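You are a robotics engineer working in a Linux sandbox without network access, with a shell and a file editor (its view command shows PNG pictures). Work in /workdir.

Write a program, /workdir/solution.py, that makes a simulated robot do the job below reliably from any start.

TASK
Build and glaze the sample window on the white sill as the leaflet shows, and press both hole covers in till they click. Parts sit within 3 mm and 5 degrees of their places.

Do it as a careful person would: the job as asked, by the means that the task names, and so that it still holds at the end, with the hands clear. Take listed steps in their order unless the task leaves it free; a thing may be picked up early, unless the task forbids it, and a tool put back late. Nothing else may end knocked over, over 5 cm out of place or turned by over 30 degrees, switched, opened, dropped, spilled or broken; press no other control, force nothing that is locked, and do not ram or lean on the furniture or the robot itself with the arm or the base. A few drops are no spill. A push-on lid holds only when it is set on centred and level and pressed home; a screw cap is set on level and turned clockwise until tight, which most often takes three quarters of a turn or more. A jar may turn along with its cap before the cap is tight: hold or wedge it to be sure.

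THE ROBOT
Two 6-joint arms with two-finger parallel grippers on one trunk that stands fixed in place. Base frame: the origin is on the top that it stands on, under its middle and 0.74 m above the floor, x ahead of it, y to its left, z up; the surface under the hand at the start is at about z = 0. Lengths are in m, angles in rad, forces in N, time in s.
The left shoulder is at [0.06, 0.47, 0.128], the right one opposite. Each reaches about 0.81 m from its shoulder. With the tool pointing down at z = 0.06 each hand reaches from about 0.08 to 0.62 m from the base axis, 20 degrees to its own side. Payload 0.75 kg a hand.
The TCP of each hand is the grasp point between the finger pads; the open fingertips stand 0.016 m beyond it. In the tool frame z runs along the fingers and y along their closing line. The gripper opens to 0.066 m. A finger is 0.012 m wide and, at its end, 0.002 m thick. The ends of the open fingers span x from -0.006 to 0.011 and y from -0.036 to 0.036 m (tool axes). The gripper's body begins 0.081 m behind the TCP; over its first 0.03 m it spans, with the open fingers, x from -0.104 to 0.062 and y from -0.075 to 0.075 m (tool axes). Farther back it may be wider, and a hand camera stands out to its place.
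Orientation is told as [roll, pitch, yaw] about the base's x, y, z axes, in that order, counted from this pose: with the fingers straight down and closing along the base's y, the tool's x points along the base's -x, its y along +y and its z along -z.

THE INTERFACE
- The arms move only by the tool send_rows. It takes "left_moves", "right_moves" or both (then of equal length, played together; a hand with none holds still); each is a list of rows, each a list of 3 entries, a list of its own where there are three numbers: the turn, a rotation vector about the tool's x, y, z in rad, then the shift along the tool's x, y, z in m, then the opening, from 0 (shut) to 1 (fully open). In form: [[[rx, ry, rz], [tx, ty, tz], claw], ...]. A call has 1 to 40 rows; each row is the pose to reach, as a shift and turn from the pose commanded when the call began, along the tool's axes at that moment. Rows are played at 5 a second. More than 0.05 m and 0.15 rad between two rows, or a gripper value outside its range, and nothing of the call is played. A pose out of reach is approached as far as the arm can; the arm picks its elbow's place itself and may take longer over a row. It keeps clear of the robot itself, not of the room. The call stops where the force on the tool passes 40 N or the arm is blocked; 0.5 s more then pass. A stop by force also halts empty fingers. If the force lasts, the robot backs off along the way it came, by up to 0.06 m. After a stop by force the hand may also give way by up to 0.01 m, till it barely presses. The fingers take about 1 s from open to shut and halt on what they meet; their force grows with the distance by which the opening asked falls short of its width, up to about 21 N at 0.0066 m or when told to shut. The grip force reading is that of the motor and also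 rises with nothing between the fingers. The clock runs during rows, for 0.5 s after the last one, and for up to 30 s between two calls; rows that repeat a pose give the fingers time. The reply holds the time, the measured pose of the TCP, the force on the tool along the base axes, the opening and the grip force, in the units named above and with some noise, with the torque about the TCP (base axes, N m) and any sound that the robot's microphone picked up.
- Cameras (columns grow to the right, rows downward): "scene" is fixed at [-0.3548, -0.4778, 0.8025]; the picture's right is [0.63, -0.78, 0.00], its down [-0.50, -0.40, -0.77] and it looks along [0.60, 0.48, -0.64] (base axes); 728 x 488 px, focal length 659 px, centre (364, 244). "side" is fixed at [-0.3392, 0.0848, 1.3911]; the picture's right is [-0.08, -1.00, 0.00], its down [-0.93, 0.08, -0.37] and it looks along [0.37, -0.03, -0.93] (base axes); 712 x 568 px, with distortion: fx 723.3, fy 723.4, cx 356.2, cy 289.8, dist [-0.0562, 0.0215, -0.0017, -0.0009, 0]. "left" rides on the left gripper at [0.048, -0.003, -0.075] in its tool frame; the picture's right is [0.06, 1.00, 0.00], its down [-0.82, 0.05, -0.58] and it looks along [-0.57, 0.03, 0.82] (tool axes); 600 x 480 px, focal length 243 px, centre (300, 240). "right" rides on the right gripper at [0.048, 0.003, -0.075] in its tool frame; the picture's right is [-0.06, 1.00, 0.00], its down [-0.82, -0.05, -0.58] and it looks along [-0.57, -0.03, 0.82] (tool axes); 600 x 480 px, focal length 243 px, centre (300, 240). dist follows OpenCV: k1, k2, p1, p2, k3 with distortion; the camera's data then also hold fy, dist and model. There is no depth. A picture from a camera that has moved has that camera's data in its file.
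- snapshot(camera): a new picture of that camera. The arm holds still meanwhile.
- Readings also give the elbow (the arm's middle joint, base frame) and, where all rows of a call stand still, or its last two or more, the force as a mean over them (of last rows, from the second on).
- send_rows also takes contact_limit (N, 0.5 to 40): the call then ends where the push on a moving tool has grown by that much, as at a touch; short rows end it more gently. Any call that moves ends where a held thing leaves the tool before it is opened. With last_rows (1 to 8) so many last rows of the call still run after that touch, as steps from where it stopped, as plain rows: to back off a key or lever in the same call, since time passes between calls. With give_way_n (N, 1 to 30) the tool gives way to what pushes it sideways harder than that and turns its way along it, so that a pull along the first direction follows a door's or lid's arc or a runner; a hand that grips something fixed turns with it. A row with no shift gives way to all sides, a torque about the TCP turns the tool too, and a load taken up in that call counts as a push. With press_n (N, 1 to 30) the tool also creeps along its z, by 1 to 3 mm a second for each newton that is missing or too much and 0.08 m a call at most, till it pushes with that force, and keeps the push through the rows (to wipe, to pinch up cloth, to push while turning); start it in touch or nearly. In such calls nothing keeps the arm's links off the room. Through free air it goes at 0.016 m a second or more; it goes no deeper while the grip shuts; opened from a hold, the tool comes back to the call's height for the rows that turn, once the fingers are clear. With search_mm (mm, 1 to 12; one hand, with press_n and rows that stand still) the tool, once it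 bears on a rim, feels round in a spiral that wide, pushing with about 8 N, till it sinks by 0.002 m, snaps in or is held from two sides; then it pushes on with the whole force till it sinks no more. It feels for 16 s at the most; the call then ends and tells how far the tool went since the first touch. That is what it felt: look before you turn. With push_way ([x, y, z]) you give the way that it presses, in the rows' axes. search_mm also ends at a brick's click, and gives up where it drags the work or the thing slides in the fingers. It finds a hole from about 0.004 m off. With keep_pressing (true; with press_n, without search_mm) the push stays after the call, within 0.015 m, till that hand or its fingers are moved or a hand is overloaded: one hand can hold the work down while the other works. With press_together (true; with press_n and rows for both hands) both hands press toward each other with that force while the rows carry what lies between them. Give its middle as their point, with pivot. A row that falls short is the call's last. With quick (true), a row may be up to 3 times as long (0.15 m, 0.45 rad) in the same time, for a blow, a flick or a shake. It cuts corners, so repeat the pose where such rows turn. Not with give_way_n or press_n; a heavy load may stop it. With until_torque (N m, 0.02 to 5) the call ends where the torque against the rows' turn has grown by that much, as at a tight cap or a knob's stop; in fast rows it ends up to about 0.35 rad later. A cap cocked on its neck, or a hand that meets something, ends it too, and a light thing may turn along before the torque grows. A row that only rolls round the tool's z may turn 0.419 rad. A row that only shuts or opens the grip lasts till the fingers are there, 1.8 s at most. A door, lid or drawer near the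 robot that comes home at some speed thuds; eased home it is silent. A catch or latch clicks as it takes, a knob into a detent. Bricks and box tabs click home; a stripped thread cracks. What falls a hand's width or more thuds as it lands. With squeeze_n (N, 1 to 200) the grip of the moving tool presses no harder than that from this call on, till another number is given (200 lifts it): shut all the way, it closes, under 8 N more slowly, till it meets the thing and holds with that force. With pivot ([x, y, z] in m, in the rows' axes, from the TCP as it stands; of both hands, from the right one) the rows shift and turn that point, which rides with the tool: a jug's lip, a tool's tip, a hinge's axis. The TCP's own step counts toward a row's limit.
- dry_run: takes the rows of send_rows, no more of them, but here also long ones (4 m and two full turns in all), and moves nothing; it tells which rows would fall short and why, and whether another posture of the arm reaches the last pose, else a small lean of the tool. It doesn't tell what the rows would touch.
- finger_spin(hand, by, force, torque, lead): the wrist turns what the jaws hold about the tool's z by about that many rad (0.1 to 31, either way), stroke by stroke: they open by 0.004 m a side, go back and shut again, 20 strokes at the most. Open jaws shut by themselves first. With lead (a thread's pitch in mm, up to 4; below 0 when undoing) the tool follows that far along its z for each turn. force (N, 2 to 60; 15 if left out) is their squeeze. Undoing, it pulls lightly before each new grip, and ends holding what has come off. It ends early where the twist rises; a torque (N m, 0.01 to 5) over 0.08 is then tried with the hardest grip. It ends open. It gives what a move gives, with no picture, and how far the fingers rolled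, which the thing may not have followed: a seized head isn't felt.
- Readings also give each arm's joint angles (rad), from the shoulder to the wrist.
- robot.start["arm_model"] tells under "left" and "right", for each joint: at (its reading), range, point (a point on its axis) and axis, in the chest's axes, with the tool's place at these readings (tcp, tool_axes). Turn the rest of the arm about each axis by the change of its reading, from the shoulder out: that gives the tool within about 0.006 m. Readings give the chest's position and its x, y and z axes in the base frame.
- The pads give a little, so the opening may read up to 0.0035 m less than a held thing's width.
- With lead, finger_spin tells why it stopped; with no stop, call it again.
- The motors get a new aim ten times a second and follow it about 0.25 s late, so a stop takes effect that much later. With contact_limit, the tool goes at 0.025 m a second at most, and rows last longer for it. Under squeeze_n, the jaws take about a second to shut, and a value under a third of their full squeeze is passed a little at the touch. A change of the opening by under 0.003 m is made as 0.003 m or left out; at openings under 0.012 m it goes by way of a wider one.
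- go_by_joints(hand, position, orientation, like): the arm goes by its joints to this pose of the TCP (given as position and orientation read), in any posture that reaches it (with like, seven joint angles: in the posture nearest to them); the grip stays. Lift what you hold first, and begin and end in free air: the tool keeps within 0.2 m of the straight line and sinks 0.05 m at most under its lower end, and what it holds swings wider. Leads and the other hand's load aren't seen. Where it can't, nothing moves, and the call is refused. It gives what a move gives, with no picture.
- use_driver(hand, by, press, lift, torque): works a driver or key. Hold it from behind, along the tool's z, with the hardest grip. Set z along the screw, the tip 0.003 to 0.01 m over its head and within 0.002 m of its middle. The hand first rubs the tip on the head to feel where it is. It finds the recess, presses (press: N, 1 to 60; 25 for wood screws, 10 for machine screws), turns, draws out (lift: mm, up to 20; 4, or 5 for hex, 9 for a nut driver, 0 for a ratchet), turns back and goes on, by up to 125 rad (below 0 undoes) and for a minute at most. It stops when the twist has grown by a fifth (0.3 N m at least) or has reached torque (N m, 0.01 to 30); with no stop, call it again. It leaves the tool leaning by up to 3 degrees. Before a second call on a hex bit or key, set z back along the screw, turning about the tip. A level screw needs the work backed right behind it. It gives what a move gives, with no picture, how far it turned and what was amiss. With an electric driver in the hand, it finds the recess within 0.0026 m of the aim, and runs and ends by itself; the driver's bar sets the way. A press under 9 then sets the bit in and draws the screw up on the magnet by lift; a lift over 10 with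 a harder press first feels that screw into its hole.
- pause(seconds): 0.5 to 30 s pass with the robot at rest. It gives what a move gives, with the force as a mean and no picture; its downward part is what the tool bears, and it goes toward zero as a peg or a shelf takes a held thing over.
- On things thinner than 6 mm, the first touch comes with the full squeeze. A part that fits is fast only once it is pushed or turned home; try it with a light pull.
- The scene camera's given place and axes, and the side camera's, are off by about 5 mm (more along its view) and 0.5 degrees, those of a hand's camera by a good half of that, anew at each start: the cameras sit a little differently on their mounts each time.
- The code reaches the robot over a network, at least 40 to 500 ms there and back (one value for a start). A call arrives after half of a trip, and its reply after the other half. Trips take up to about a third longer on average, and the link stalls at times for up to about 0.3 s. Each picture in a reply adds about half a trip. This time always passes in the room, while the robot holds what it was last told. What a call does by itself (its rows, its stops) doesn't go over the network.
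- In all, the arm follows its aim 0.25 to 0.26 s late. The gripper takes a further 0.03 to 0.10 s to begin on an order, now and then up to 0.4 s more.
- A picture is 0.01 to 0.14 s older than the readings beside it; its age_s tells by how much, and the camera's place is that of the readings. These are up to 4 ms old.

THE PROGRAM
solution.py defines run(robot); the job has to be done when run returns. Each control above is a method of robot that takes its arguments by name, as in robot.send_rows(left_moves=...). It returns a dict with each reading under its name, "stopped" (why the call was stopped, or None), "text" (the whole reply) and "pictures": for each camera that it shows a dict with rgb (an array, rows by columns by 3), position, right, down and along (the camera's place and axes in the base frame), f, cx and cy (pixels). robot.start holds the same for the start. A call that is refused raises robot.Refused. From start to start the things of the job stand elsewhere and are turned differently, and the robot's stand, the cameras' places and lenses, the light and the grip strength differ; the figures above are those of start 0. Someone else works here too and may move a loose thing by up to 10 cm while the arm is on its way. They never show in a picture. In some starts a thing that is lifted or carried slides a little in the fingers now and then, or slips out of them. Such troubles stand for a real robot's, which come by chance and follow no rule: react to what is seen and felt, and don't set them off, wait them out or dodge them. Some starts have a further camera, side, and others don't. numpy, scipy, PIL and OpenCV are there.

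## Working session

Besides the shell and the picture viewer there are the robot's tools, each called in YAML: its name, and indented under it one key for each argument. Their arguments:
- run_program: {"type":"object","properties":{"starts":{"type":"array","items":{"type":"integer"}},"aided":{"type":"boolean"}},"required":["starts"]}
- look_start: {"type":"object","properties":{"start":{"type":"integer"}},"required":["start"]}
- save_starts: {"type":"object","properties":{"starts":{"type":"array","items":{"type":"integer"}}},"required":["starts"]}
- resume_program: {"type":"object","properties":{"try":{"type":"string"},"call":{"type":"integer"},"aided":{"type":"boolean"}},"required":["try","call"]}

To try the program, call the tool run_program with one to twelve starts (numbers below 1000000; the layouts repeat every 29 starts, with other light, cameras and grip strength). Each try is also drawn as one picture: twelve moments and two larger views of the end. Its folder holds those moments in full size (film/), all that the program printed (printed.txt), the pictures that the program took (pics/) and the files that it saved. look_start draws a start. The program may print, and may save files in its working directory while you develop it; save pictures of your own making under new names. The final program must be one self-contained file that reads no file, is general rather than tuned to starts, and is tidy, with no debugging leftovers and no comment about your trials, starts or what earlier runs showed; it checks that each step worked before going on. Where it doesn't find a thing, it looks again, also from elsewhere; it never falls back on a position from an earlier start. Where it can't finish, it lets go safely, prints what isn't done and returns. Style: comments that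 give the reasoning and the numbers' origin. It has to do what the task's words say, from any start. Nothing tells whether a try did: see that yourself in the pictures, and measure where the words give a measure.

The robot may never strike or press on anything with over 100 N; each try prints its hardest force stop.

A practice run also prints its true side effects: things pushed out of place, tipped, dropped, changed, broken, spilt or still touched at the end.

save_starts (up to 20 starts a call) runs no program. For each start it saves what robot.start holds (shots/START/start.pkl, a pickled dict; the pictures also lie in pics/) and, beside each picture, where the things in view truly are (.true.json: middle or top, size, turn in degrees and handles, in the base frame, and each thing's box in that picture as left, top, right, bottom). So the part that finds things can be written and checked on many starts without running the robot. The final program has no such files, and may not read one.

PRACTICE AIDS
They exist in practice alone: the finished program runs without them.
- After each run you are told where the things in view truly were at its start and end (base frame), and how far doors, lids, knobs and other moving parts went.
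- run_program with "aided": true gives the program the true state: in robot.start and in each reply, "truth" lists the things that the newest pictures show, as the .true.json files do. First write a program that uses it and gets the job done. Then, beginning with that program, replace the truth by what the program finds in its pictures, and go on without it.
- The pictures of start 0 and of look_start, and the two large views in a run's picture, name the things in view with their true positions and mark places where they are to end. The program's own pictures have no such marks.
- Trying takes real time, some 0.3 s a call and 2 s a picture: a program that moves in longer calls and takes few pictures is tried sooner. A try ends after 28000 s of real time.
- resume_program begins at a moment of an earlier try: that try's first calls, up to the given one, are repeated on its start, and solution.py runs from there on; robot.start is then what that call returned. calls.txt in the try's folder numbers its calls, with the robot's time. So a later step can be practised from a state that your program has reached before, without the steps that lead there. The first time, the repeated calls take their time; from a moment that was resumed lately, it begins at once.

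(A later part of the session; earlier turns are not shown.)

```bash
cd /workdir; cat src/30_vision* src/80_plan*
```

```text
# ---------------------------------------------------------------------------
# Pictures
# ---------------------------------------------------------------------------

# Corners of a finger's outline in the tool frame, y counted outward from the pad: the tip's
# near and far corner, a point up the inner edge and one up the outer edge.
FINGER_CORNERS = np.array([[8.21, 0.65, 16.62], [-1.17, -0.07, 14.73],
                           [-24.62, 6.47, -50.0], [16.47, 19.38, -25.0]]) * MM
TABLE_POINTS = np.stack(grid(np.arange(-0.05, 0.6, 0.015), np.arange(-0.5, 0.55, 0.015), [0]), 1)
TABLE_COLOUR = np.array([0.42, 0.17, 4.7])      # its log ratios and brightness without a cast


def finger_corners(gap, side):
    return (FINGER_CORNERS + [0, gap / 2, 0]) * [1, side, 1]


def ramp(value, zero, one):
    return np.clip((value - zero) / (one - zero), 0, 1)


def given_pose(picture):
    axes = np.array([picture['right'], picture['down'], picture['along']], float).T
    pose = shift(*picture['position'])
    pose[:3, :3] = Rotation.from_matrix(axes).as_matrix()
    return pose


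class View:
    """One picture, as a pinhole camera would have taken it."""

    def __init__(self, picture, arm=None):
        self.rgb = np.ascontiguousarray(picture['rgb'], np.uint8)
        self.focal = picture['f']
        self.centre = np.array([picture['cx'], picture['cy']]) - 0.5    # pixel i spans i .. i + 1
        if picture.get('dist') is not None:
            lens = np.array([[self.focal, 0, self.centre[0]], [0, self.focal, self.centre[1]], [0, 0, 1]])
            self.rgb = cv2.undistort(self.rgb, lens, np.asarray(picture['dist'], float))
        self.size = np.array(self.rgb.shape[1::-1])
        self.given = given_pose(picture)
        self.arm = arm
        self.blockers = []      # what blocks this picture alone, as (shape, pose)
        self.free = np.pad(np.ones(self.size[::-1] - 8, bool), 4)       # pixels that show the room
        if arm is not None:
            self.joints, self.gap = arm.joints_for_camera(self.given), arm.gap
            self.mask_fingers()

    @property
    def pose(self):
        """Where the camera was, by the arm's present calibration."""
        if self.arm is None:
            return self.given
        return forward(self.arm.shoulder, self.joints + self.arm.offsets) @ self.arm.mount

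    def project(self, points):
        """Pixels for points in the camera's frame."""
        return points[..., :2] / np.maximum(points[..., 2:], 1e-3) * self.focal + self.centre

    def pixels(self, points):
        """Rows, columns and whether the picture shows the room there."""
        uv = np.clip(self.project(points), 0, self.size - 1).round().astype(int)
        rows, columns = uv[..., 1], uv[..., 0]
        return rows, columns, self.free[rows, columns] & (points[..., 2] > 0.02)

    def mask_fingers(self):
        mask = np.pad(np.zeros(self.size[::-1] - 2, np.uint8), 1, constant_values=1)
        for side in (-1, 1):
            near, far, inner, outer = finger_corners(self.gap, side)
            outline = [outer + [0, side * 0.15, 0], outer, near, far, inner]
            uv = self.project(apply(inverse(self.arm.mount), outline))
            uv[-1] = uv[-2] + (uv[-1] - uv[-2]) * 2     # the inner edge runs on out of the picture
            cv2.fillPoly(mask, [np.vstack([uv, [uv[0, 0], uv[-1, 1]]]).round().astype(np.int32)], 1)
        mask[-25:] = 1      # the gripper's body may show along the lower border
        self.free = cv2.dilate(mask, np.ones((7, 7), np.uint8)) == 0

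    def tone(self):
        """Near-logarithmic brightness, so that edges count alike in light and shade."""
        return np.log(self.rgb.astype(np.float32) + 25) * 100

    def classes(self):
        """How well each pixel fits each colour class, 0 to 255.

        Colours are log ratios to the green table, which takes out the camera's cast: neutral
        grey then reads -0.40 (green over red) and -0.21 (green over blue), and the table
        scatters by a fifth of that."""
        light = np.log(cv2.GaussianBlur(self.rgb.astype(np.float32), (0, 0), 0.7) + 4)
        colour = np.stack([light[..., 1] - light[..., 0], light[..., 1] - light[..., 2], light[..., 1]], -1)
        rows, columns, seen = self.pixels(apply(inverse(self.pose), TABLE_POINTS))
        samples = colour[rows[seen], columns[seen]]
        samples = samples[(np.abs(samples - TABLE_COLOUR) < [0.22, 0.2, 1.0]).all(1)]
        table = np.median(samples, 0) if len(samples) > 25 else TABLE_COLOUR
        green, yellow, bright = np.moveaxis(colour - table.astype(np.float32), -1, 0)
        greyness = -(0.40 * green + 0.21 * yellow) / 0.204
        tint = 0.886 * yellow - 0.465 * green       # across that line: toward red, or below 0 toward blue
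        plain = ramp(greyness, 0.25, 0.45) * ramp(greyness, 1.6, 1.3) * ramp(np.abs(tint - 0.03), 0.2, 0.13)
        maps = [None] * 9
        maps[TABLE] = ramp(greyness, 0.4, 0.22) * ramp(np.abs(tint), 0.16, 0.1)
        maps[RED] = ramp(green, -0.9, -1.1)
        maps[WOOD] = ramp(green, -0.42, -0.52) * ramp(green, -1.1, -0.9) * ramp(yellow, -0.02, 0.08)
        maps[BLUE] = ramp(yellow, -0.3, -0.44) * ramp(green, -0.32, -0.17)
        maps[WHITE] = plain * ramp(bright, -0.3, 0.1)
        maps[GREY] = plain * ramp(bright, -1.3, -1.0)
        maps[BLACK] = plain * ramp(bright, 0.0, -0.3)
        maps[PLAIN], maps[NOT_TABLE] = plain, 1 - maps[TABLE]
        return (np.array(maps) * 255).astype(np.uint8)


def hidden(points, eye, boxes, shrink=0.15 * MM):
    """Whether the line from each point to the eye passes through one of the boxes."""
    way = eye - points
    way = np.where(np.abs(way) < 1e-9, 1e-9, way)[:, None]
    a = (boxes[None, :, :, 0] + shrink - points[:, None]) / way
    b = (boxes[None, :, :, 1] - shrink - points[:, None]) / way
    enter, leave = np.minimum(a, b).max(2), np.maximum(a, b).min(2)
    return ((leave > enter) & (leave > 0) & (enter < 1)).any(1)


def blocked(points, eye, blockers):
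    """Whether other things, given as (shape, pose), stand between the points and the eye."""
    out = np.zeros(len(points), bool)
    for shape, pose in blockers:
        back = inverse(pose)
        out |= hidden(apply(back, points), apply(back, eye), shape.bulk, -0.5 * MM)
    return out


def colour_score(view, shape, poses, keep=slice(None)):
    """For poses in the camera's frame: the share of marks in the right colour less the share
    in a wrong one. Marks that can't be seen count for nothing."""
    rows, columns, seen = view.pixels(apply(poses, shape.marks[keep]))
    return (seen * (view.classes[shape.colours[keep], rows, columns] / 127.5 - 1)).mean(-1)


def climb(score, start, spread, rounds=7, count=250):
    """Maximise a rough score by sampling ever closer round the best tenth of the samples."""
    random = np.random.default_rng(0)
    middle, spread = np.array(start, float), np.array(spread, float)
    for _ in range(rounds):
        tries = middle + spread * random.standard_normal((count, len(middle)))
        tries[0] = middle
        best = tries[np.argsort(-score(tries))[:count // 10]]
        middle, spread = best.mean(0), 0.75 * best.std(0) + 0.25 * spread
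    return middle, float(score(middle[None])[0])


# ---------------------------------------------------------------------------
# Fitting a shape's edges to pictures
# ---------------------------------------------------------------------------

def outline_edges(view, shape, pose):
    """The shape's own edges, and the outlines that its round pieces have in this view."""
    edges, earlier = [shape.edges], []
    for body in shape.bodies:
        uv = view.project(apply(pose, body)).astype(np.float32)
        hull = cv2.convexHull(uv, returnPoints=False)[:, 0]
        pairs = np.stack([hull, np.roll(hull, -1)], 1)
        keep = [all(cv2.pointPolygonTest(other, tuple(map(float, uv[pair].mean(0))), True) < -0.5
                    for other in earlier) for pair in pairs]
        edges.append(body[pairs[keep]])
        earlier.append(uv[hull])
    return np.concatenate(edges)


def edge_samples(view, camera, shape, pose, blockers=(), spacing=4.0):
    """Visible points on the shape's edges, with their pixels and the edges' normals there."""
    seen_as = inverse(camera) @ pose
    edges = outline_edges(view, shape, seen_as)
    way = edges[:, 1] - edges[:, 0]
    ends = [np.clip(view.project(apply(seen_as, edges[:, i])), -300, 900) for i in (0, 1)]
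    counts = np.maximum((norm(ends[1] - ends[0]) / spacing).round().astype(int), 1)
    edge = np.repeat(np.arange(len(edges)), counts)
    along = (np.arange(len(edge)) - np.repeat(np.cumsum(counts) - counts, counts) + 0.5) / counts[edge]
    points, way = edges[edge, 0] + along[:, None] * way[edge], way[edge]
    keep = view.pixels(apply(seen_as, points))[2]
    points, way = points[keep], way[keep]
    keep = ~hidden(points, inverse(seen_as)[:3, 3], shape.solids)
    points, way = points[keep], way[keep]
    keep = ~blocked(apply(pose, points), camera[:3, 3], [*blockers, *view.blockers])
    points, way = points[keep], way[keep]
    uv = view.project(apply(seen_as, points))
    step = view.project(apply(seen_as, points + 1e-3 * way)) - uv
    return points, uv, np.stack([-step[:, 1], step[:, 0]], 1) / (norm(step)[:, None] + 1e-12)


def cross_sections(tone, uv, normals, reach):
    """The picture's slope across each edge, in half pixels from -reach to reach."""
    steps = np.arange(-reach - 1, reach + 1.01, 0.5)
    tangents = normals[:, ::-1] * [1, -1]
    section = 0
    for aside in (-1.5, -0.5, 0.5, 1.5):
        at = (uv[:, None] + steps[:, None] * normals[:, None] + aside * tangents[:, None]).astype(np.float32)
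        section = section + cv2.remap(tone, at[..., 0], at[..., 1], cv2.INTER_CUBIC,
                                      borderMode=cv2.BORDER_REPLICATE) / 4
    return steps[1:-1], section[:, 2:] - section[:, :-2]


def best_peak(steps, slope, reach):
    """Offset and strength of the strongest slope, with nearer ones preferred."""
    inner = slope[:, 1:-1]
    peak = (inner >= slope[:, :-2]) & (inner > slope[:, 2:]) & (inner > 3)      # 3: above the grain
    merit = np.where(peak, np.sqrt(np.abs(inner)) * np.exp(-0.5 * (steps[1:-1] / (0.7 * reach)) ** 2), 0)
    i, j = np.arange(len(slope)), merit.argmax(1) + 1
    a, b, c = slope[i, j - 1], slope[i, j], slope[i, j + 1]
    offset = steps[j] + np.clip(0.25 * (a - c) / np.minimum(a - 2 * b + c, -1e-6), -0.5, 0.5)
    return offset, np.where(merit.max(1) > 0, b, 0)


def twist_jacobian(view, frame, points, normals):
    """Pixels along the normals for a twist about frame (its pose in the camera's frame)."""
    depth = points[:, 2:]
    pull = np.hstack([normals / depth, -(normals * points[:, :2]).sum(1)[:, None] / depth ** 2]) * view.focal
    return np.hstack([pull @ frame[:3, :3], np.cross(points - frame[:3, 3], pull) @ frame[:3, :3]])


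class Fit:
    """pose; information about a twist in the fit's frame; support: the share of the visible
    edge that was found; found: how many samples that is."""

    def __init__(self, pose, information, support, found):
        self.pose, self.information, self.support, self.found = pose, information, support, found
        self.merit = support * min(found / 14, 1)       # a few samples prove nothing
        self.gain = found - 0.35 * found / max(support, 0.01)      # beyond what chance would find


def fit_edges(shape, pose, sights, frame, sigma, reaches=(6, 4, 3, 2), blockers=()):
    """Move the pose till the shape's edges lie on the pictures' edges.

    sights are (view, camera pose). The pose is expected to be right to sigma, as a twist about
    frame. Each round searches reach pixels to both sides of every edge."""
    prior = np.diag(1 / np.asarray(sigma, float) ** 2)
    held, twist = inverse(frame) @ pose, np.zeros(6)
    for reach in reaches:
        matches = []
        for view, camera in sights:
            points, uv, normals = edge_samples(view, camera, shape, pose, blockers)
            if len(points):
                steps, slope = cross_sections(view.tone, uv, normals, reach)
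                offset, strength = best_peak(steps, np.sqrt((slope ** 2).mean(2)), reach)
                matches.append((view, inverse(camera), points, uv + offset[:, None] * normals, normals, strength))
        if not matches:
            return Fit(pose, np.zeros((6, 6)), 0.0, 0.0)
        strength = np.concatenate([m[5] for m in matches])
        for _ in range(4):
            moved = frame @ shift(*twist[:3])
            jacobian, misses = [], []
            for view, back, points, goal, normals, _ in matches:
                seen = apply(back @ pose, points)
                jacobian.append(twist_jacobian(view, back @ moved, seen, normals))
                misses.append(((view.project(seen) - goal) * normals).sum(1))
            jacobian, misses = np.vstack(jacobian), np.concatenate(misses)
            # Neighbouring samples err alike, so each counts as if it were good to reach / 2 pixels.
            weight = np.minimum(strength / 12, 1) / (1 + (4 * misses / reach) ** 2) * (2 / reach) ** 2
            information = jacobian.T @ (jacobian * weight[:, None])
            twist = twist - np.linalg.solve(information + prior, jacobian.T @ (weight * misses) + prior @ twist)
            pose = frame @ from_twist(twist) @ held
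    hits = np.minimum(strength / 8, 1) * np.exp(-0.5 * (misses / 0.7) ** 2)
    return Fit(pose, information, float(hits.mean()), float(hits.sum()))


def best_fit(fits, enough=1.0):
    return best_of(fits, lambda fit: fit.merit, enough)[0]


def fit_mount(view, mount):
    """The camera's true place on the hand, from where the dark, open fingers show."""
    edges = []
    for side in (-1, 1):
        near, far, inner, outer = finger_corners(view.gap, side)
        # Each edge runs so that its normal points away from the finger.
        edges += [pair[::side] for pair in ((near, far), (far, inner), (outer, near))]
    points = np.vstack([np.linspace(a, b, int(norm(b - a) / MM) + 2)[1:-1] for a, b in edges])
    ways = np.vstack([np.tile(b - a, (int(norm(b - a) / MM), 1)) for a, b in edges])
    tone = view.tone.mean(2)
    # For the wide search the brightness is capped, which leaves the fingers' outline as the
    # only strong edge.
    capped = np.minimum(tone, np.median(tone[~view.free]) + 55)
    prior = np.diag(1 / np.array([2.5 * MM] * 3 + [0.004] * 3) ** 2)    # the stated mounting errors
    twist = np.zeros(6)
    for reach in (20, 14, 10, 6, 4, 3, 2, 2):
        back = from_twist(twist) @ inverse(mount)
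        uv = view.project(apply(back, points))
        step = view.project(apply(back, points + 1e-3 * ways)) - uv
        normals = np.stack([-step[:, 1], step[:, 0]], 1) / norm(step)[:, None]
        sections = cross_sections(capped if reach > 3 else tone, uv, normals, reach)
        offset, strength = best_peak(*sections, 10 * reach)
        strength = strength * ((uv > 3) & (uv < view.size - 4)).all(1)
        goal = uv + offset[:, None] * normals
        for _ in range(3):
            seen = apply(from_twist(twist) @ inverse(mount), points)
            misses = ((view.project(seen) - goal) * normals).sum(1)
            jacobian = twist_jacobian(view, np.eye(4), seen, normals)
            weight = np.minimum(strength / 12, 1) / (1 + (4 * misses / reach) ** 2) * (2 / reach) ** 2
            information = jacobian.T @ (jacobian * weight[:, None])
            twist = twist - np.linalg.solve(information + prior, jacobian.T @ (weight * misses) + prior @ twist)
    hits = (strength > 6) & (np.abs(misses) < 0.7)
    return Fit(mount @ inverse(from_twist(twist)), information / 10 + prior, hits.mean(), hits.sum())


# ---------------------------------------------------------------------------
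# Choosing how to carry a part
# ---------------------------------------------------------------------------

PAD = np.array([3.5, 0, 10]) * MM       # the middle of the pads' contact, in the tool frame
BACK_OFF = 0.045        # a grasp is begun and ended this far back along the fingers
SPARE = 0.014           # how much wider than a part the fingers open
X, Y, Z = np.eye(3)
SLIDE = np.stack(grid((-33, 28), (-78, -39, 0, 39, 78), (-108, -73)), 1) * MM


class Grasps:
    """The ways to hold a shape: tool poses in its frame, with their widths and costs.

    A family is a closing line, the width along it, and places (mm) for the pads with a cost
    each. The hand may come from any side round the closing line, either way round."""

    def __init__(self, shape, *families):
        rows = []
        for line, width, places in families:
            first = np.cross(line, Z) if abs(line[2]) < 0.5 else X
            for angle, sign, (*place, cost) in itertools.product(np.arange(0, 360, 7.5) * DEG, (-1, 1), places):
                ahead = np.cos(angle) * first + np.sin(angle) * np.cross(line, first)
                tool = np.eye(4)
                tool[:3, :3] = np.stack([np.cross(sign * line, ahead), sign * line, ahead], 1)
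                tool[:3, 3] = np.array(place) * MM - tool[:3, :3] @ PAD
                rows.append((tool, width * MM, cost))
        tools, widths, costs = map(np.array, zip(*rows))
        local = apply(inverse(tools), shape.skin)
        local[..., 1] = np.abs(local[..., 1])
        keep = box_distance(local, BODY_BOXES) > 0.003
        self.tools, self.widths, self.costs = tools[keep], widths[keep], costs[keep]


def post_grasps(shape):
    """Across the flat sides; over the grooves' lips only if the post lies on a flat side."""
    middle, width = shape.middle[0] / MM, (shape.high[0] - shape.low[0]) / MM
    return Grasps(shape, (Y, 36, [(0, 0, 66, 0), (0, 0, 86, 1), (0, 0, 52, 1)]),
                  (X, width, [(middle, y, z, 2) for y in (-9, 9) for z in (52, 84)]))


GRASPS = {
    SPIGOT: Grasps(SPIGOT, (X, 16, [(0, y, z, 0.1 * abs(y)) for y in (-6, 0, 6) for z in (16, 30)]),
                   (Y, 28, [(x, 0, z, 0.25 * abs(x)) for x in (-4, 0, 4) for z in (16, 30)])),
    BLOCK: Grasps(BLOCK, (X, 26, [(0, y, z, cost) for y in (-5.5, 5.5) for z, cost in ((13, 0), (6, 1))]),
                  (Y, 22, [(0, 0, 5, 2), (-7, 0, 10, 2), (7, 0, 10, 2), (0, 0, 12, 2)])),
    STILE: post_grasps(STILE), MULLION: post_grasps(MULLION),
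    RAIL: Grasps(RAIL, (Y, 36, [(0, 0, 23.5, 0)]), (Z, 37, [(0, 0, 18.5, 3)])),
    COVER: Grasps(COVER, (X, 21, [(0, 0, 14, 0), (0, 0, 12, 0.5)]), (X, 12.2, [(0, 0, 3, 3)])),
}
for pane in PANES:
    GRASPS[pane] = Grasps(pane, (Y, 5.5, [(x, 0, z, 0.02 * abs(x) + cost) for x in (-14, 0, 14)
                                          for z, cost in ((62, 0), (84, 1))]))


def symmetries(shape):
    """The turns that leave a part the same, as far as they give the hand new ways to take it."""
    angles = {STILE: [0], COVER: range(0, 180, 15)}.get(shape, [0, 180])
    turns = turn(2, np.array(angles) * DEG)
    if shape is SPIGOT:
        turns = np.vstack([turns, shift(z=shape.high[2]) @ turn(0, np.pi) @ turns])
    return turns


class Stop:
    """Poses where a part could be taken or left, and what each grasp would cost there.

    rise is how far it has to go straight up to be free. costs[arm, pose, grasp] holds what
    reach and tilt tell at once; exact() adds the costly check against the things around."""

    def __init__(self, room, thing, grasps, poses, rise, spare=SPARE, wanted=None, failed=()):
        self.room, self.grasps, self.poses, self.rise, self.spare = room, grasps, np.array(poses), rise, spare
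        self.points = room.obstacles(thing)
        self.known = {}
        self.costs = np.full((2, len(self.poses), len(self.grasps.tools)), np.inf, np.float32)
        upright = self.poses[:, 2, :3] @ -self.grasps.tools[:, :3, 2].T
        for a, arm in enumerate(room.arms):
            i, k = np.nonzero((upright > np.cos(70 * DEG)) & (True if wanted is None else wanted[a]))
            tools = self.poses[i] @ self.grasps.tools[k]
            joints = arm.solve(self.way(tools))
            ok = in_range(joints).all(0)
            ok[ok] = hand_height(tools[ok], 0.03) > 1.5 * MM
            # The robot keeps the fingers' slide about 0.1 m off the arm's own upright axis.
            from_foot = norm(apply(tools, SLIDE)[..., :2] - arm.shoulder[:2]).min(-1)
            ok &= from_foot > 0.085
            # A nearly straight elbow and a joint near its stop both follow small steps poorly.
            tilt = np.arccos(np.minimum(upright[i, k], 1))
            cost = (tilt ** 2 + 3 * tilt ** 4 + 2 * np.maximum(0.85 - joints[..., 2].min(0), 0)
                    + 2 * np.maximum(0.25 - np.minimum(joints - JOINT_LOW, JOINT_HIGH - joints).min((0, 2)), 0)
                    + ramp(from_foot, 0.115, 0.085))
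            for tool in [tool for by, tool in failed if by is arm]:
                cost += 2 * ramp((tools[:, :3, :3] * tool[:3, :3]).sum((1, 2)), 2.7, 3)      # within 30 degrees
            self.costs[a, i[ok], k[ok]] = cost[ok]
        self.rough = self.costs.min(1)

    def way(self, tools):
        return np.array([tools, tools @ shift(z=-BACK_OFF), shift(z=self.rise) @ tools])

    def exact(self, a, i, k):
        if (a, i, k) not in self.known:
            arm, ends = self.room.arms[a], self.way(self.poses[i] @ self.grasps.tools[k])
            tools = np.vstack([ends, (ends[0] + ends[1:]) / 2])
            room = self.room.clearance(arm, arm.solve(tools), self.points, self.grasps.widths[k] + self.spare)
            crowding = ramp(room, 0.02, 0).sum() * 0.3
            free = room.min() > -0.5 * MM
            inward = arm.shoulder[:2] - ends[0, :2, 3]
            if free and norm(inward) < 0.21:
                # Near its own foot the robot has a say. The aim leads the hand by some millimetres.
                free = arm.allowed(shift(*(inward / norm(inward) * 3 * MM), -3 * MM) @ ends[0])
            self.known[a, i, k] = self.costs[a, i, k] + crowding if free else np.inf
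        return self.known[a, i, k]

    def best(self, a, k):
        """The pose that suits this arm and grasp best, and its exact cost."""
        index, cost = cheapest(self.costs[a, :, k], lambda i: self.exact(a, i, k), 12)
        return (self.poses[index[0]] if index else None), cost

    def usable(self, count, also=0.0):
        """For each arm and grasp, the exact cost at its best pose; only the count cheapest
        of each arm are worked out, and the others read infinite."""
        out = np.full(self.rough.shape, np.inf)
        for a, rough in enumerate(self.rough + self.grasps.costs + also):
            for k in np.argsort(rough)[:min(np.isfinite(rough).sum(), 12 * count)]:
                out[a, k] = self.best(a, k)[1] + self.grasps.costs[k]
                if np.isfinite(out[a]).sum() >= count:
                    break
        return out


def cheapest(rough, exact, patience):
    """The index with the least exact cost, trying them by their rough cost, which is never more."""
    best, least = None, np.inf
    for flat in np.argsort(rough, axis=None)[:patience]:
        index = np.unravel_index(flat, rough.shape)
        if rough[index] >= least:
            break
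        cost = exact(*index)
        if cost < least:
            best, least = index, cost
    return best, least


def free_poses(room, thing, rest):
    """Poses on the table with room all round, where both arms can get, and what their crowding costs."""
    spots = grid(np.arange(0.09, 0.5, 0.03), np.arange(-0.36, 0.361, 0.03), np.arange(0, 360, 30) * DEG)
    poses = flat_pose(*spots) @ rest
    outline = apply(poses, box_skin(np.stack([thing.shape.low, thing.shape.high], 1), 0.05))
    points = room.obstacles(thing)
    gaps = cKDTree(points[points[:, 2] < 0.2, :2]).query(outline[..., :2])[0].min(1)
    return poses[gaps > 0.02], 1.5 * ramp(gaps[gaps > 0.02], 0.07, 0.02)


def resting_place(room, arm):
    """Where the hand can set down what it holds, the way it holds it now; None if nowhere."""
    thing, a = arm.holding, room.arms.index(arm)
    grasp = types.SimpleNamespace(tools=inverse(thing.in_hand)[None], widths=[arm.gap])
    for rest in RESTS[thing.shape]:
        poses, crowded = free_poses(room, thing, rest)
        table = Stop(room, thing, grasp, poses, 0.015)
        extra = crowded + 3 * norm(poses[:, :2, 3] - arm.pose()[:2, 3])
        best, _ = cheapest(table.costs[a, :, 0] + extra, lambda i: table.exact(a, i, 0) + extra[i], 80)
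        if best:
            return poses[best[0]]
    return None


class Carry:
    """One arm takes the part, seen as standing at start, with grasp and leaves it at pose.
    place is set if that is its seat."""

    def __init__(self, planner, a, k, pose, cost, place=None):
        self.thing, self.arm = planner.thing, planner.room.arms[a]
        self.grasp, self.width = planner.grasps.tools[k], planner.grasps.widths[k]
        self.start, self.rise = planner.start.best(a, k)[0], planner.start.rise
        self.pose, self.cost, self.place = pose, cost, place


class Planner:
    """The next carry that brings a part nearer to its place."""

    def __init__(self, room, thing, place, seat):
        self.room, self.thing, self.place = room, thing, place
        self.grasps = GRASPS[thing.shape]
        rise = 0.035 if thing.shape in PANES else 0.015
        if norm(thing.middle() - apply(seat, thing.shape.middle)) < 0.03:
            rise = place.entry + 0.01       # it already sits in its place, but badly
        self.start = Stop(room, thing, self.grasps, thing.pose @ symmetries(thing.shape), rise, failed=thing.failed)
        seats = seat @ symmetries(COVER) if thing.shape is COVER else [seat]
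        self.goal = Stop(room, thing, self.grasps, seats, place.entry + 0.01, place.spare)

    def direct(self):
        start, goal, own = self.start, self.goal, self.grasps.costs
        best, cost = cheapest(start.rough + goal.rough + own,
                              lambda a, k: start.best(a, k)[1] + goal.best(a, k)[1] + own[k], 250)
        return best and Carry(self, *best, goal.best(*best)[0], cost, self.place)

    def by_the_table(self, rest, onward=True):
        """Set the part down on that rest; if onward, where the same or the other hand can then
        take it as its place needs."""
        poses, crowded = free_poses(self.room, self.thing, rest)
        tilts = np.arccos(np.clip(rest[2, :3] @ -self.grasps.tools[:, :3, 2].T, -1, 1))
        legs = [stop.usable(count, 3 * tilts ** 4) for stop, count in ((self.start, 14), (self.goal, 8))[:1 + onward]]
        table = Stop(self.room, self.thing, self.grasps, poses, 0.015, wanted=np.isfinite(legs).any(0))
        rough = [table.costs + leg[:, None] for leg in legs]

        def leg(n, i):
            return cheapest(rough[n][:, i], lambda a, k: table.exact(a, i, k) + legs[n][a, k], 6)

        best, cost = cheapest(sum(costs.min((0, 2), initial=np.inf) for costs in rough) + crowded,
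                              lambda i: sum(leg(n, i)[1] for n in range(len(legs))) + crowded[i], 80)
        # Each further carry takes time and may drop the part.
        return best and Carry(self, *leg(0, best[0])[0], poses[best[0]], cost + (1.5 if onward else 10))

    def choose(self):
        """None if there is no way."""
        shape, carries = self.thing.shape, [self.direct()]
        # A pane stands on the bare table only as long as nothing touches it, so that is a last resort.
        if not carries[0] or (carries[0].cost > 2.2 and shape not in PANES):
            carries.append(self.by_the_table(RESTS[shape][0]))
        for rest in RESTS[shape]:
            if not any(carries) and rest[2, 2] > self.start.poses[:, 2, 2].max() + 0.3:
                carries.append(self.by_the_table(rest, onward=False))
        return min(filter(None, carries), key=lambda carry: carry.cost, default=None)
```

```bash
cd /workdir; cat spy.py; cat sm.sh sp.sh ed.py st.py; cat y2.py
```

```text
# development prints and overlays, patched in from outside
import dev, full, numpy as np, cv2, time, sys
from full import *
S=np.array([1e3]*3+[1/DEG]*3); G={'pics':True,'quiet':0}
def f1(v): return '['+' '.join('%.1f'%x for x in v)+']'
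def P(*a): print(*a,file=G['f'],flush=True)
def wrap(cls,name):
    old=getattr(cls,name)
    def deco(f): setattr(cls,name,lambda *a,**k:f(old,*a,**k))
    return deco
def install(robot,job):
    G['robot']=robot; G['job']=job; G['f']=open('spy.txt','w'); G['t0']=time.time()
    N=lambda:G['robot'].n
    @wrap(Arm,'glide')
    def _(old,s,goal,*a,**k):
        point=s.holding.in_hand[:3,3] if s.holding else PAD; z=apply(s.pose(),point)[2]; r=old(s,goal,*a,**k)
        P('  %d %s dz %.1f miss %s rot %s Fz %.0f %s %s'%(N(),s.side[0],(apply(goal,point)[2]-z)*1e3,f1((apply(s.pose(),point)-apply(goal,point))*1e3),f1(to_twist(s.pose()@inverse(goal))[3:]/DEG),s.reading('contact_force')[2],sound(s),r or '')); return r
    @wrap(Arm,'follow')
    def _(old,s,path,*a,**k):
        r=old(s,path,*a,**k); P('  %d %s to %s %s %s'%(N(),s.side[0],(s.pose()[:3,3]*1e3).round(),sound(s),r or '')); return r
    @wrap(Arm,'grip')
    def _(old,s,*a,**k):
        p=apply(s.pose(),PAD); r=old(s,*a,**k); P('  %d grip %.1f -> %.1f moved %s %s'%(N(),s.opening*1e3,s.gap*1e3,f1((apply(s.pose(),PAD)-p)*1e3),sound(s))); return r
    @wrap(Arm,'look')
    def _(old,s):
        v=old(s); v.n=N(); return v
    @wrap(full,'fit_edges')
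    def _(old,shape,pose,sights,frame,*a,**k):
        r=old(shape,pose,sights,frame,*a,**k)
        if not G['quiet']:
            d=G.setdefault('fits',{}); key=shape.name+(str(sights[0][0].n) if shape.name=='window' else '')
            if key not in d or r.merit>d[key][0].merit: d[key]=(r,shape,pose,sights,frame,a[2] if len(a)>2 else ())
        return r
    def flush(tag,extra=''):
        ims={}; out=[]
        for r,shape,pose,sights,frame,bl in G.pop('fits',{}).values():
            out.append('%s %.2f/%.0f %s'%(shape.name[:6],r.support,r.found,f1((to_twist(inverse(frame)@r.pose@inverse(pose)@frame)*S)[:3 if shape.name=='window' else 6])))
            for v,c in sights:
                if hasattr(v,'n') and G['pics']: ims[v.n]=dev.draw(vars(full),v,c,shape,r.pose,ims.get(v.n),sc=2,blockers=bl,col=(0,255,255) if shape.name=='window' else (255,0,255))
        for n,im in ims.items(): cv2.imwrite('o%03d.jpg'%n,im,[1,80])
        P('  %d %s'%(N(),tag),' '.join(out),extra)
    for name in('see_loose','check_seated'):
        @wrap(Hands,name)
        def _(old,s,*a,name=name,**k):
            G.pop('fits',0)
            try: return old(s,*a,**k)
            finally: flush(name[-6:])
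    @wrap(Hands,'see_held')
    def _(old,s,arm,near=None,*a,**k):
        G.pop('fits',0); x=''; before=arm.holding.in_hand
        try:
            r=old(s,arm,near,*a,**k); x='slid %s'%f1((to_twist(shift(*-PAD)@arm.holding.in_hand@inverse(before)@shift(*PAD))*S)[[0,2,4]])
            if near is not None and G.get('seat') is not None: x+=' AT '+f1(offset(r@arm.pose()@arm.holding.in_hand,G['seat'])*S)+true_at(arm.holding)
            return r
        finally: flush('held',x)
    @wrap(Hands,'seat')
    def _(old,s,arm,seat,place): G['seat']=seat; return old(s,arm,seat,place)
    for cls,name in((Survey,'search'),(Survey,'refit_leaflet'),(Calibration,'see_sill')):
        @wrap(cls,name)
        def _(old,s,*a,name=name,**k):
            G['quiet']+=1; was=[t for t in job.room.things if t.pose is None]; t0=time.time()
            try: r=old(s,*a,**k)
            finally: G['quiet']-=1
            if name=='search': P(N(),'search %d views %.0fs:'%(len(a[0]),time.time()-t0),'; '.join('%s %s'%(t.shape.name[:7],'MISSING' if t.pose is None else '%s up%.1f'%((t.middle()*1e3).round().astype(int),t.pose[2,2])) for t in was))
            if name=='see_sill' and not r: P(N(),'sill not seen')
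            return r
    @wrap(Finder,'find_fallen')
    def _(old,s,t):
        G['quiet']+=1; t0=time.time(); was=t.pose
        try: old(s,t)
        finally: G['quiet']-=1
        P(N(),'fallen %.0fs'%(time.time()-t0),'same' if t.pose is was else '%s tilt %.0f'%((t.middle()*1e3).round(),np.arccos(t.pose[2,2])/DEG)); tell(t.shape,True)
    @wrap(Job,'plan')
    def _(old,s,place):
        t0=time.time(); c=old(s,place); tl=lambda p:np.sign(c.grasp[2,0])*np.arccos(-(p@c.grasp)[2,2].clip(-1,1))/DEG
        P(N(),'PLAN',place.name,c.arm.side,'from',(c.thing.middle()*1e3).round(),'tilt %.0f/%.0f w %.0f pad %s cost %.1f'%(tl(c.start),tl(c.pose),c.width*1e3,f1(apply(c.grasp,PAD)*1e3),c.cost),'direct' if c.place else (c.pose[:2,3]*1e3).round(),'(%.0fs, t=%.0f)'%(time.time()-t0,time.time()-G['t0'])); return c
    @wrap(Job,'step')
    def _(old,s,place):
        if G.get('save',1): dev.save(s,'s%03d.pkl'%N(),full)
        try: return old(s,place)
        except Trouble as e: P(N(),'TROUBLE',e); tell(place.shape,True); raise
        except Exception as e:
            import traceback; P(N(),'TROUBLE!',repr(e),'' if isinstance(e,Hopeless) else traceback.format_exc()); raise
        finally:
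            if place.thing: tell(place.shape,False,place)
def sound(arm):
    r=arm.link.readings; return 'heard=%s'%r['heard'] if r.get('heard') else ''
def tell(shape,all_,place=None):
    for t in G['robot'].truth or []:
        if getattr(full,dev.NAMES.get(t['name'],'STAND')) is shape and ((t['tilt']>1 if all_ else norm(t['centre']-place.thing.middle())<.02)):
            P('  truth',t['centre'],'yaw',t['yaw'],'tilt',t['tilt'],t['foot_top_z'])

def true_at(thing):
    T=G['robot'].truth
    if not T: return ''
    job=G['job']; seat=apply(G['seat'],thing.shape.middle); c=[t for t in T if getattr(full,dev.NAMES.get(t['name'],'STAND')) is thing.shape]
    for t in T:
        if t['name']=='frame spigot' and abs(t['centre'][2]-.043)<.0011:
            for pl in job.places[:3]:
                d=t['centre']-apply(job.survey.jig.pose@pl.pose,SPIGOT.middle)
                if norm(d)<.015: G.setdefault('bias',{})[pl.name]=d*[1,1,0]
    if not c: return ''
    now=apply(job.room.arms[job.room.arms[1].holding is thing].pose()@thing.in_hand,thing.shape.middle); t=min(c,key=lambda t:norm(t['centre']-now))
    b=np.mean(list(G['bias'].values()),0) if G.get('bias') else 0
    return ' TRUE %s t%d'%(((t['centre']-seat-b)*1e3).round().astype(int),t['tilt'])
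#!/bin/bash
# summary of runs: troubles and the end
for d in /workdir/runs/$(printf %03d $1)_start*; do echo "== $(basename $d) $(grep -c PLAN $d/spy.txt) plans, $(grep PLAN $d/spy.txt | tail -1 | grep -o 't=[0-9]*')"; grep -E "TROUBLE|MISSING|stopped|thud|not seen|out of reach" $d/spy.txt | cut -c1-${2:-200} | head -${3:-8}; done
#!/bin/bash
# sp.sh RUN START FROM TO [width]
awk -v a=$3 -v b=$4 '{ if ($1+0>0) n=$1+0 } n>=a && n<=b' /workdir/runs/$(printf %03d $1)_start$2/spy.txt | sed -E 's/window ([0-9.]+)\/[0-9]+ /w\1/g; s/; the commanded.*//; s/ rot \[[^]]*\]//' | cut -c1-${5:-200}
def sub(f,a,b,n=1):
    p='/workdir/src/'+f+'.py'; s=open(p).read(); assert s.count(a)>=1,(f,a); open(p,'w').write(s.replace(a,b) if n==0 else s.replace(a,b,n))
def between(f,a,b,new):
    p='/workdir/src/'+f+'.py'; s=open(p).read(); i=s.index(a); j=s.index(b,i) if b else len(s); open(p,'w').write(s[:i]+new+s[j:])
# insertion attempts per seat
import sys,glob,re,collections,numpy as np
C=collections.defaultdict(list); verbose='-v' in sys.argv
for d in [x for a in sys.argv[1:] if a!='-v' for x in sorted(glob.glob('/workdir/runs/%03d_*'%int(a)))]:
    name=None
    for l in open(d+'/spy.txt'):
        m=re.match(r'(\d+) PLAN (.*?) (left|right) from.* tilt (\S+) w (\d+) .*direct',l)
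        if 'PLAN' in l or 'TROUBLE' in l or 'seated' in l:
            if name and held:
                kind=re.sub(r'left |right |middle | \d|green |blue ','',name); C[kind].append(tries+1)
                if verbose and tries: print(d[14:],at,name,tilt,w,'|'.join(ats))
            name=None
        if m: at,name,_,tilt,w=m.groups(); tries=0; held=0; ats=[]; last=''
        elif name:
            a=re.search(r'AT \[(\S+ \S+ \S+)',l)
            if a: held+=1; last=a.group(1)
            z=re.search(r' dz (\S+)',l)
            if z and held and float(z.group(1))>9 and 'grip' not in prev: tries+=1; ats.append(last)
        prev=l
for k,v in C.items(): print(k,len(v),sorted(collections.Counter(v).items()))
# practice driver: opens the fingers once over the window or on the way, to exercise the recovery
import spy,dev,full,sys,os,json,numpy as np
from full import *
PLAN=json.load(open('/workdir/drops.json'))
def run(robot):
    start=os.path.basename(os.getcwd())
    robot=dev.Logged(robot,limit=1800,seconds=3000); job=full.Job(robot)
    spy.install(robot,job)
    rng=np.random.default_rng(int(abs(robot.start['left_position'][0]*1e5+robot.start['right_position'][1]*1e4))+PLAN['seed'])
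    names=[p.name for p in job.places if any(k in p.name for k in PLAN['kinds'])]
    drops=set(rng.choice(names,PLAN['count'],replace=False))
    old=Hands.seat
    def seat(s,arm,pose,place):
        if place.name in drops:
            drops.discard(place.name)
            goal=shift(*rng.uniform(-1,1,2)*PLAN['aside'])@s.over(arm,pose,place.entry+rng.uniform(.03,.06))
            try: s.room.travel(arm,arm.solve(goal))
            except Trouble: return old(s,arm,pose,place)
            spy.P(robot.n,'LET FALL',place.name); arm.grip(FULL_GAP); arm.grip(0); raise Trouble('let fall')
        return old(s,arm,pose,place)
    Hands.seat=seat
    try: job.run()
    finally: sys.stdout.flush()
```

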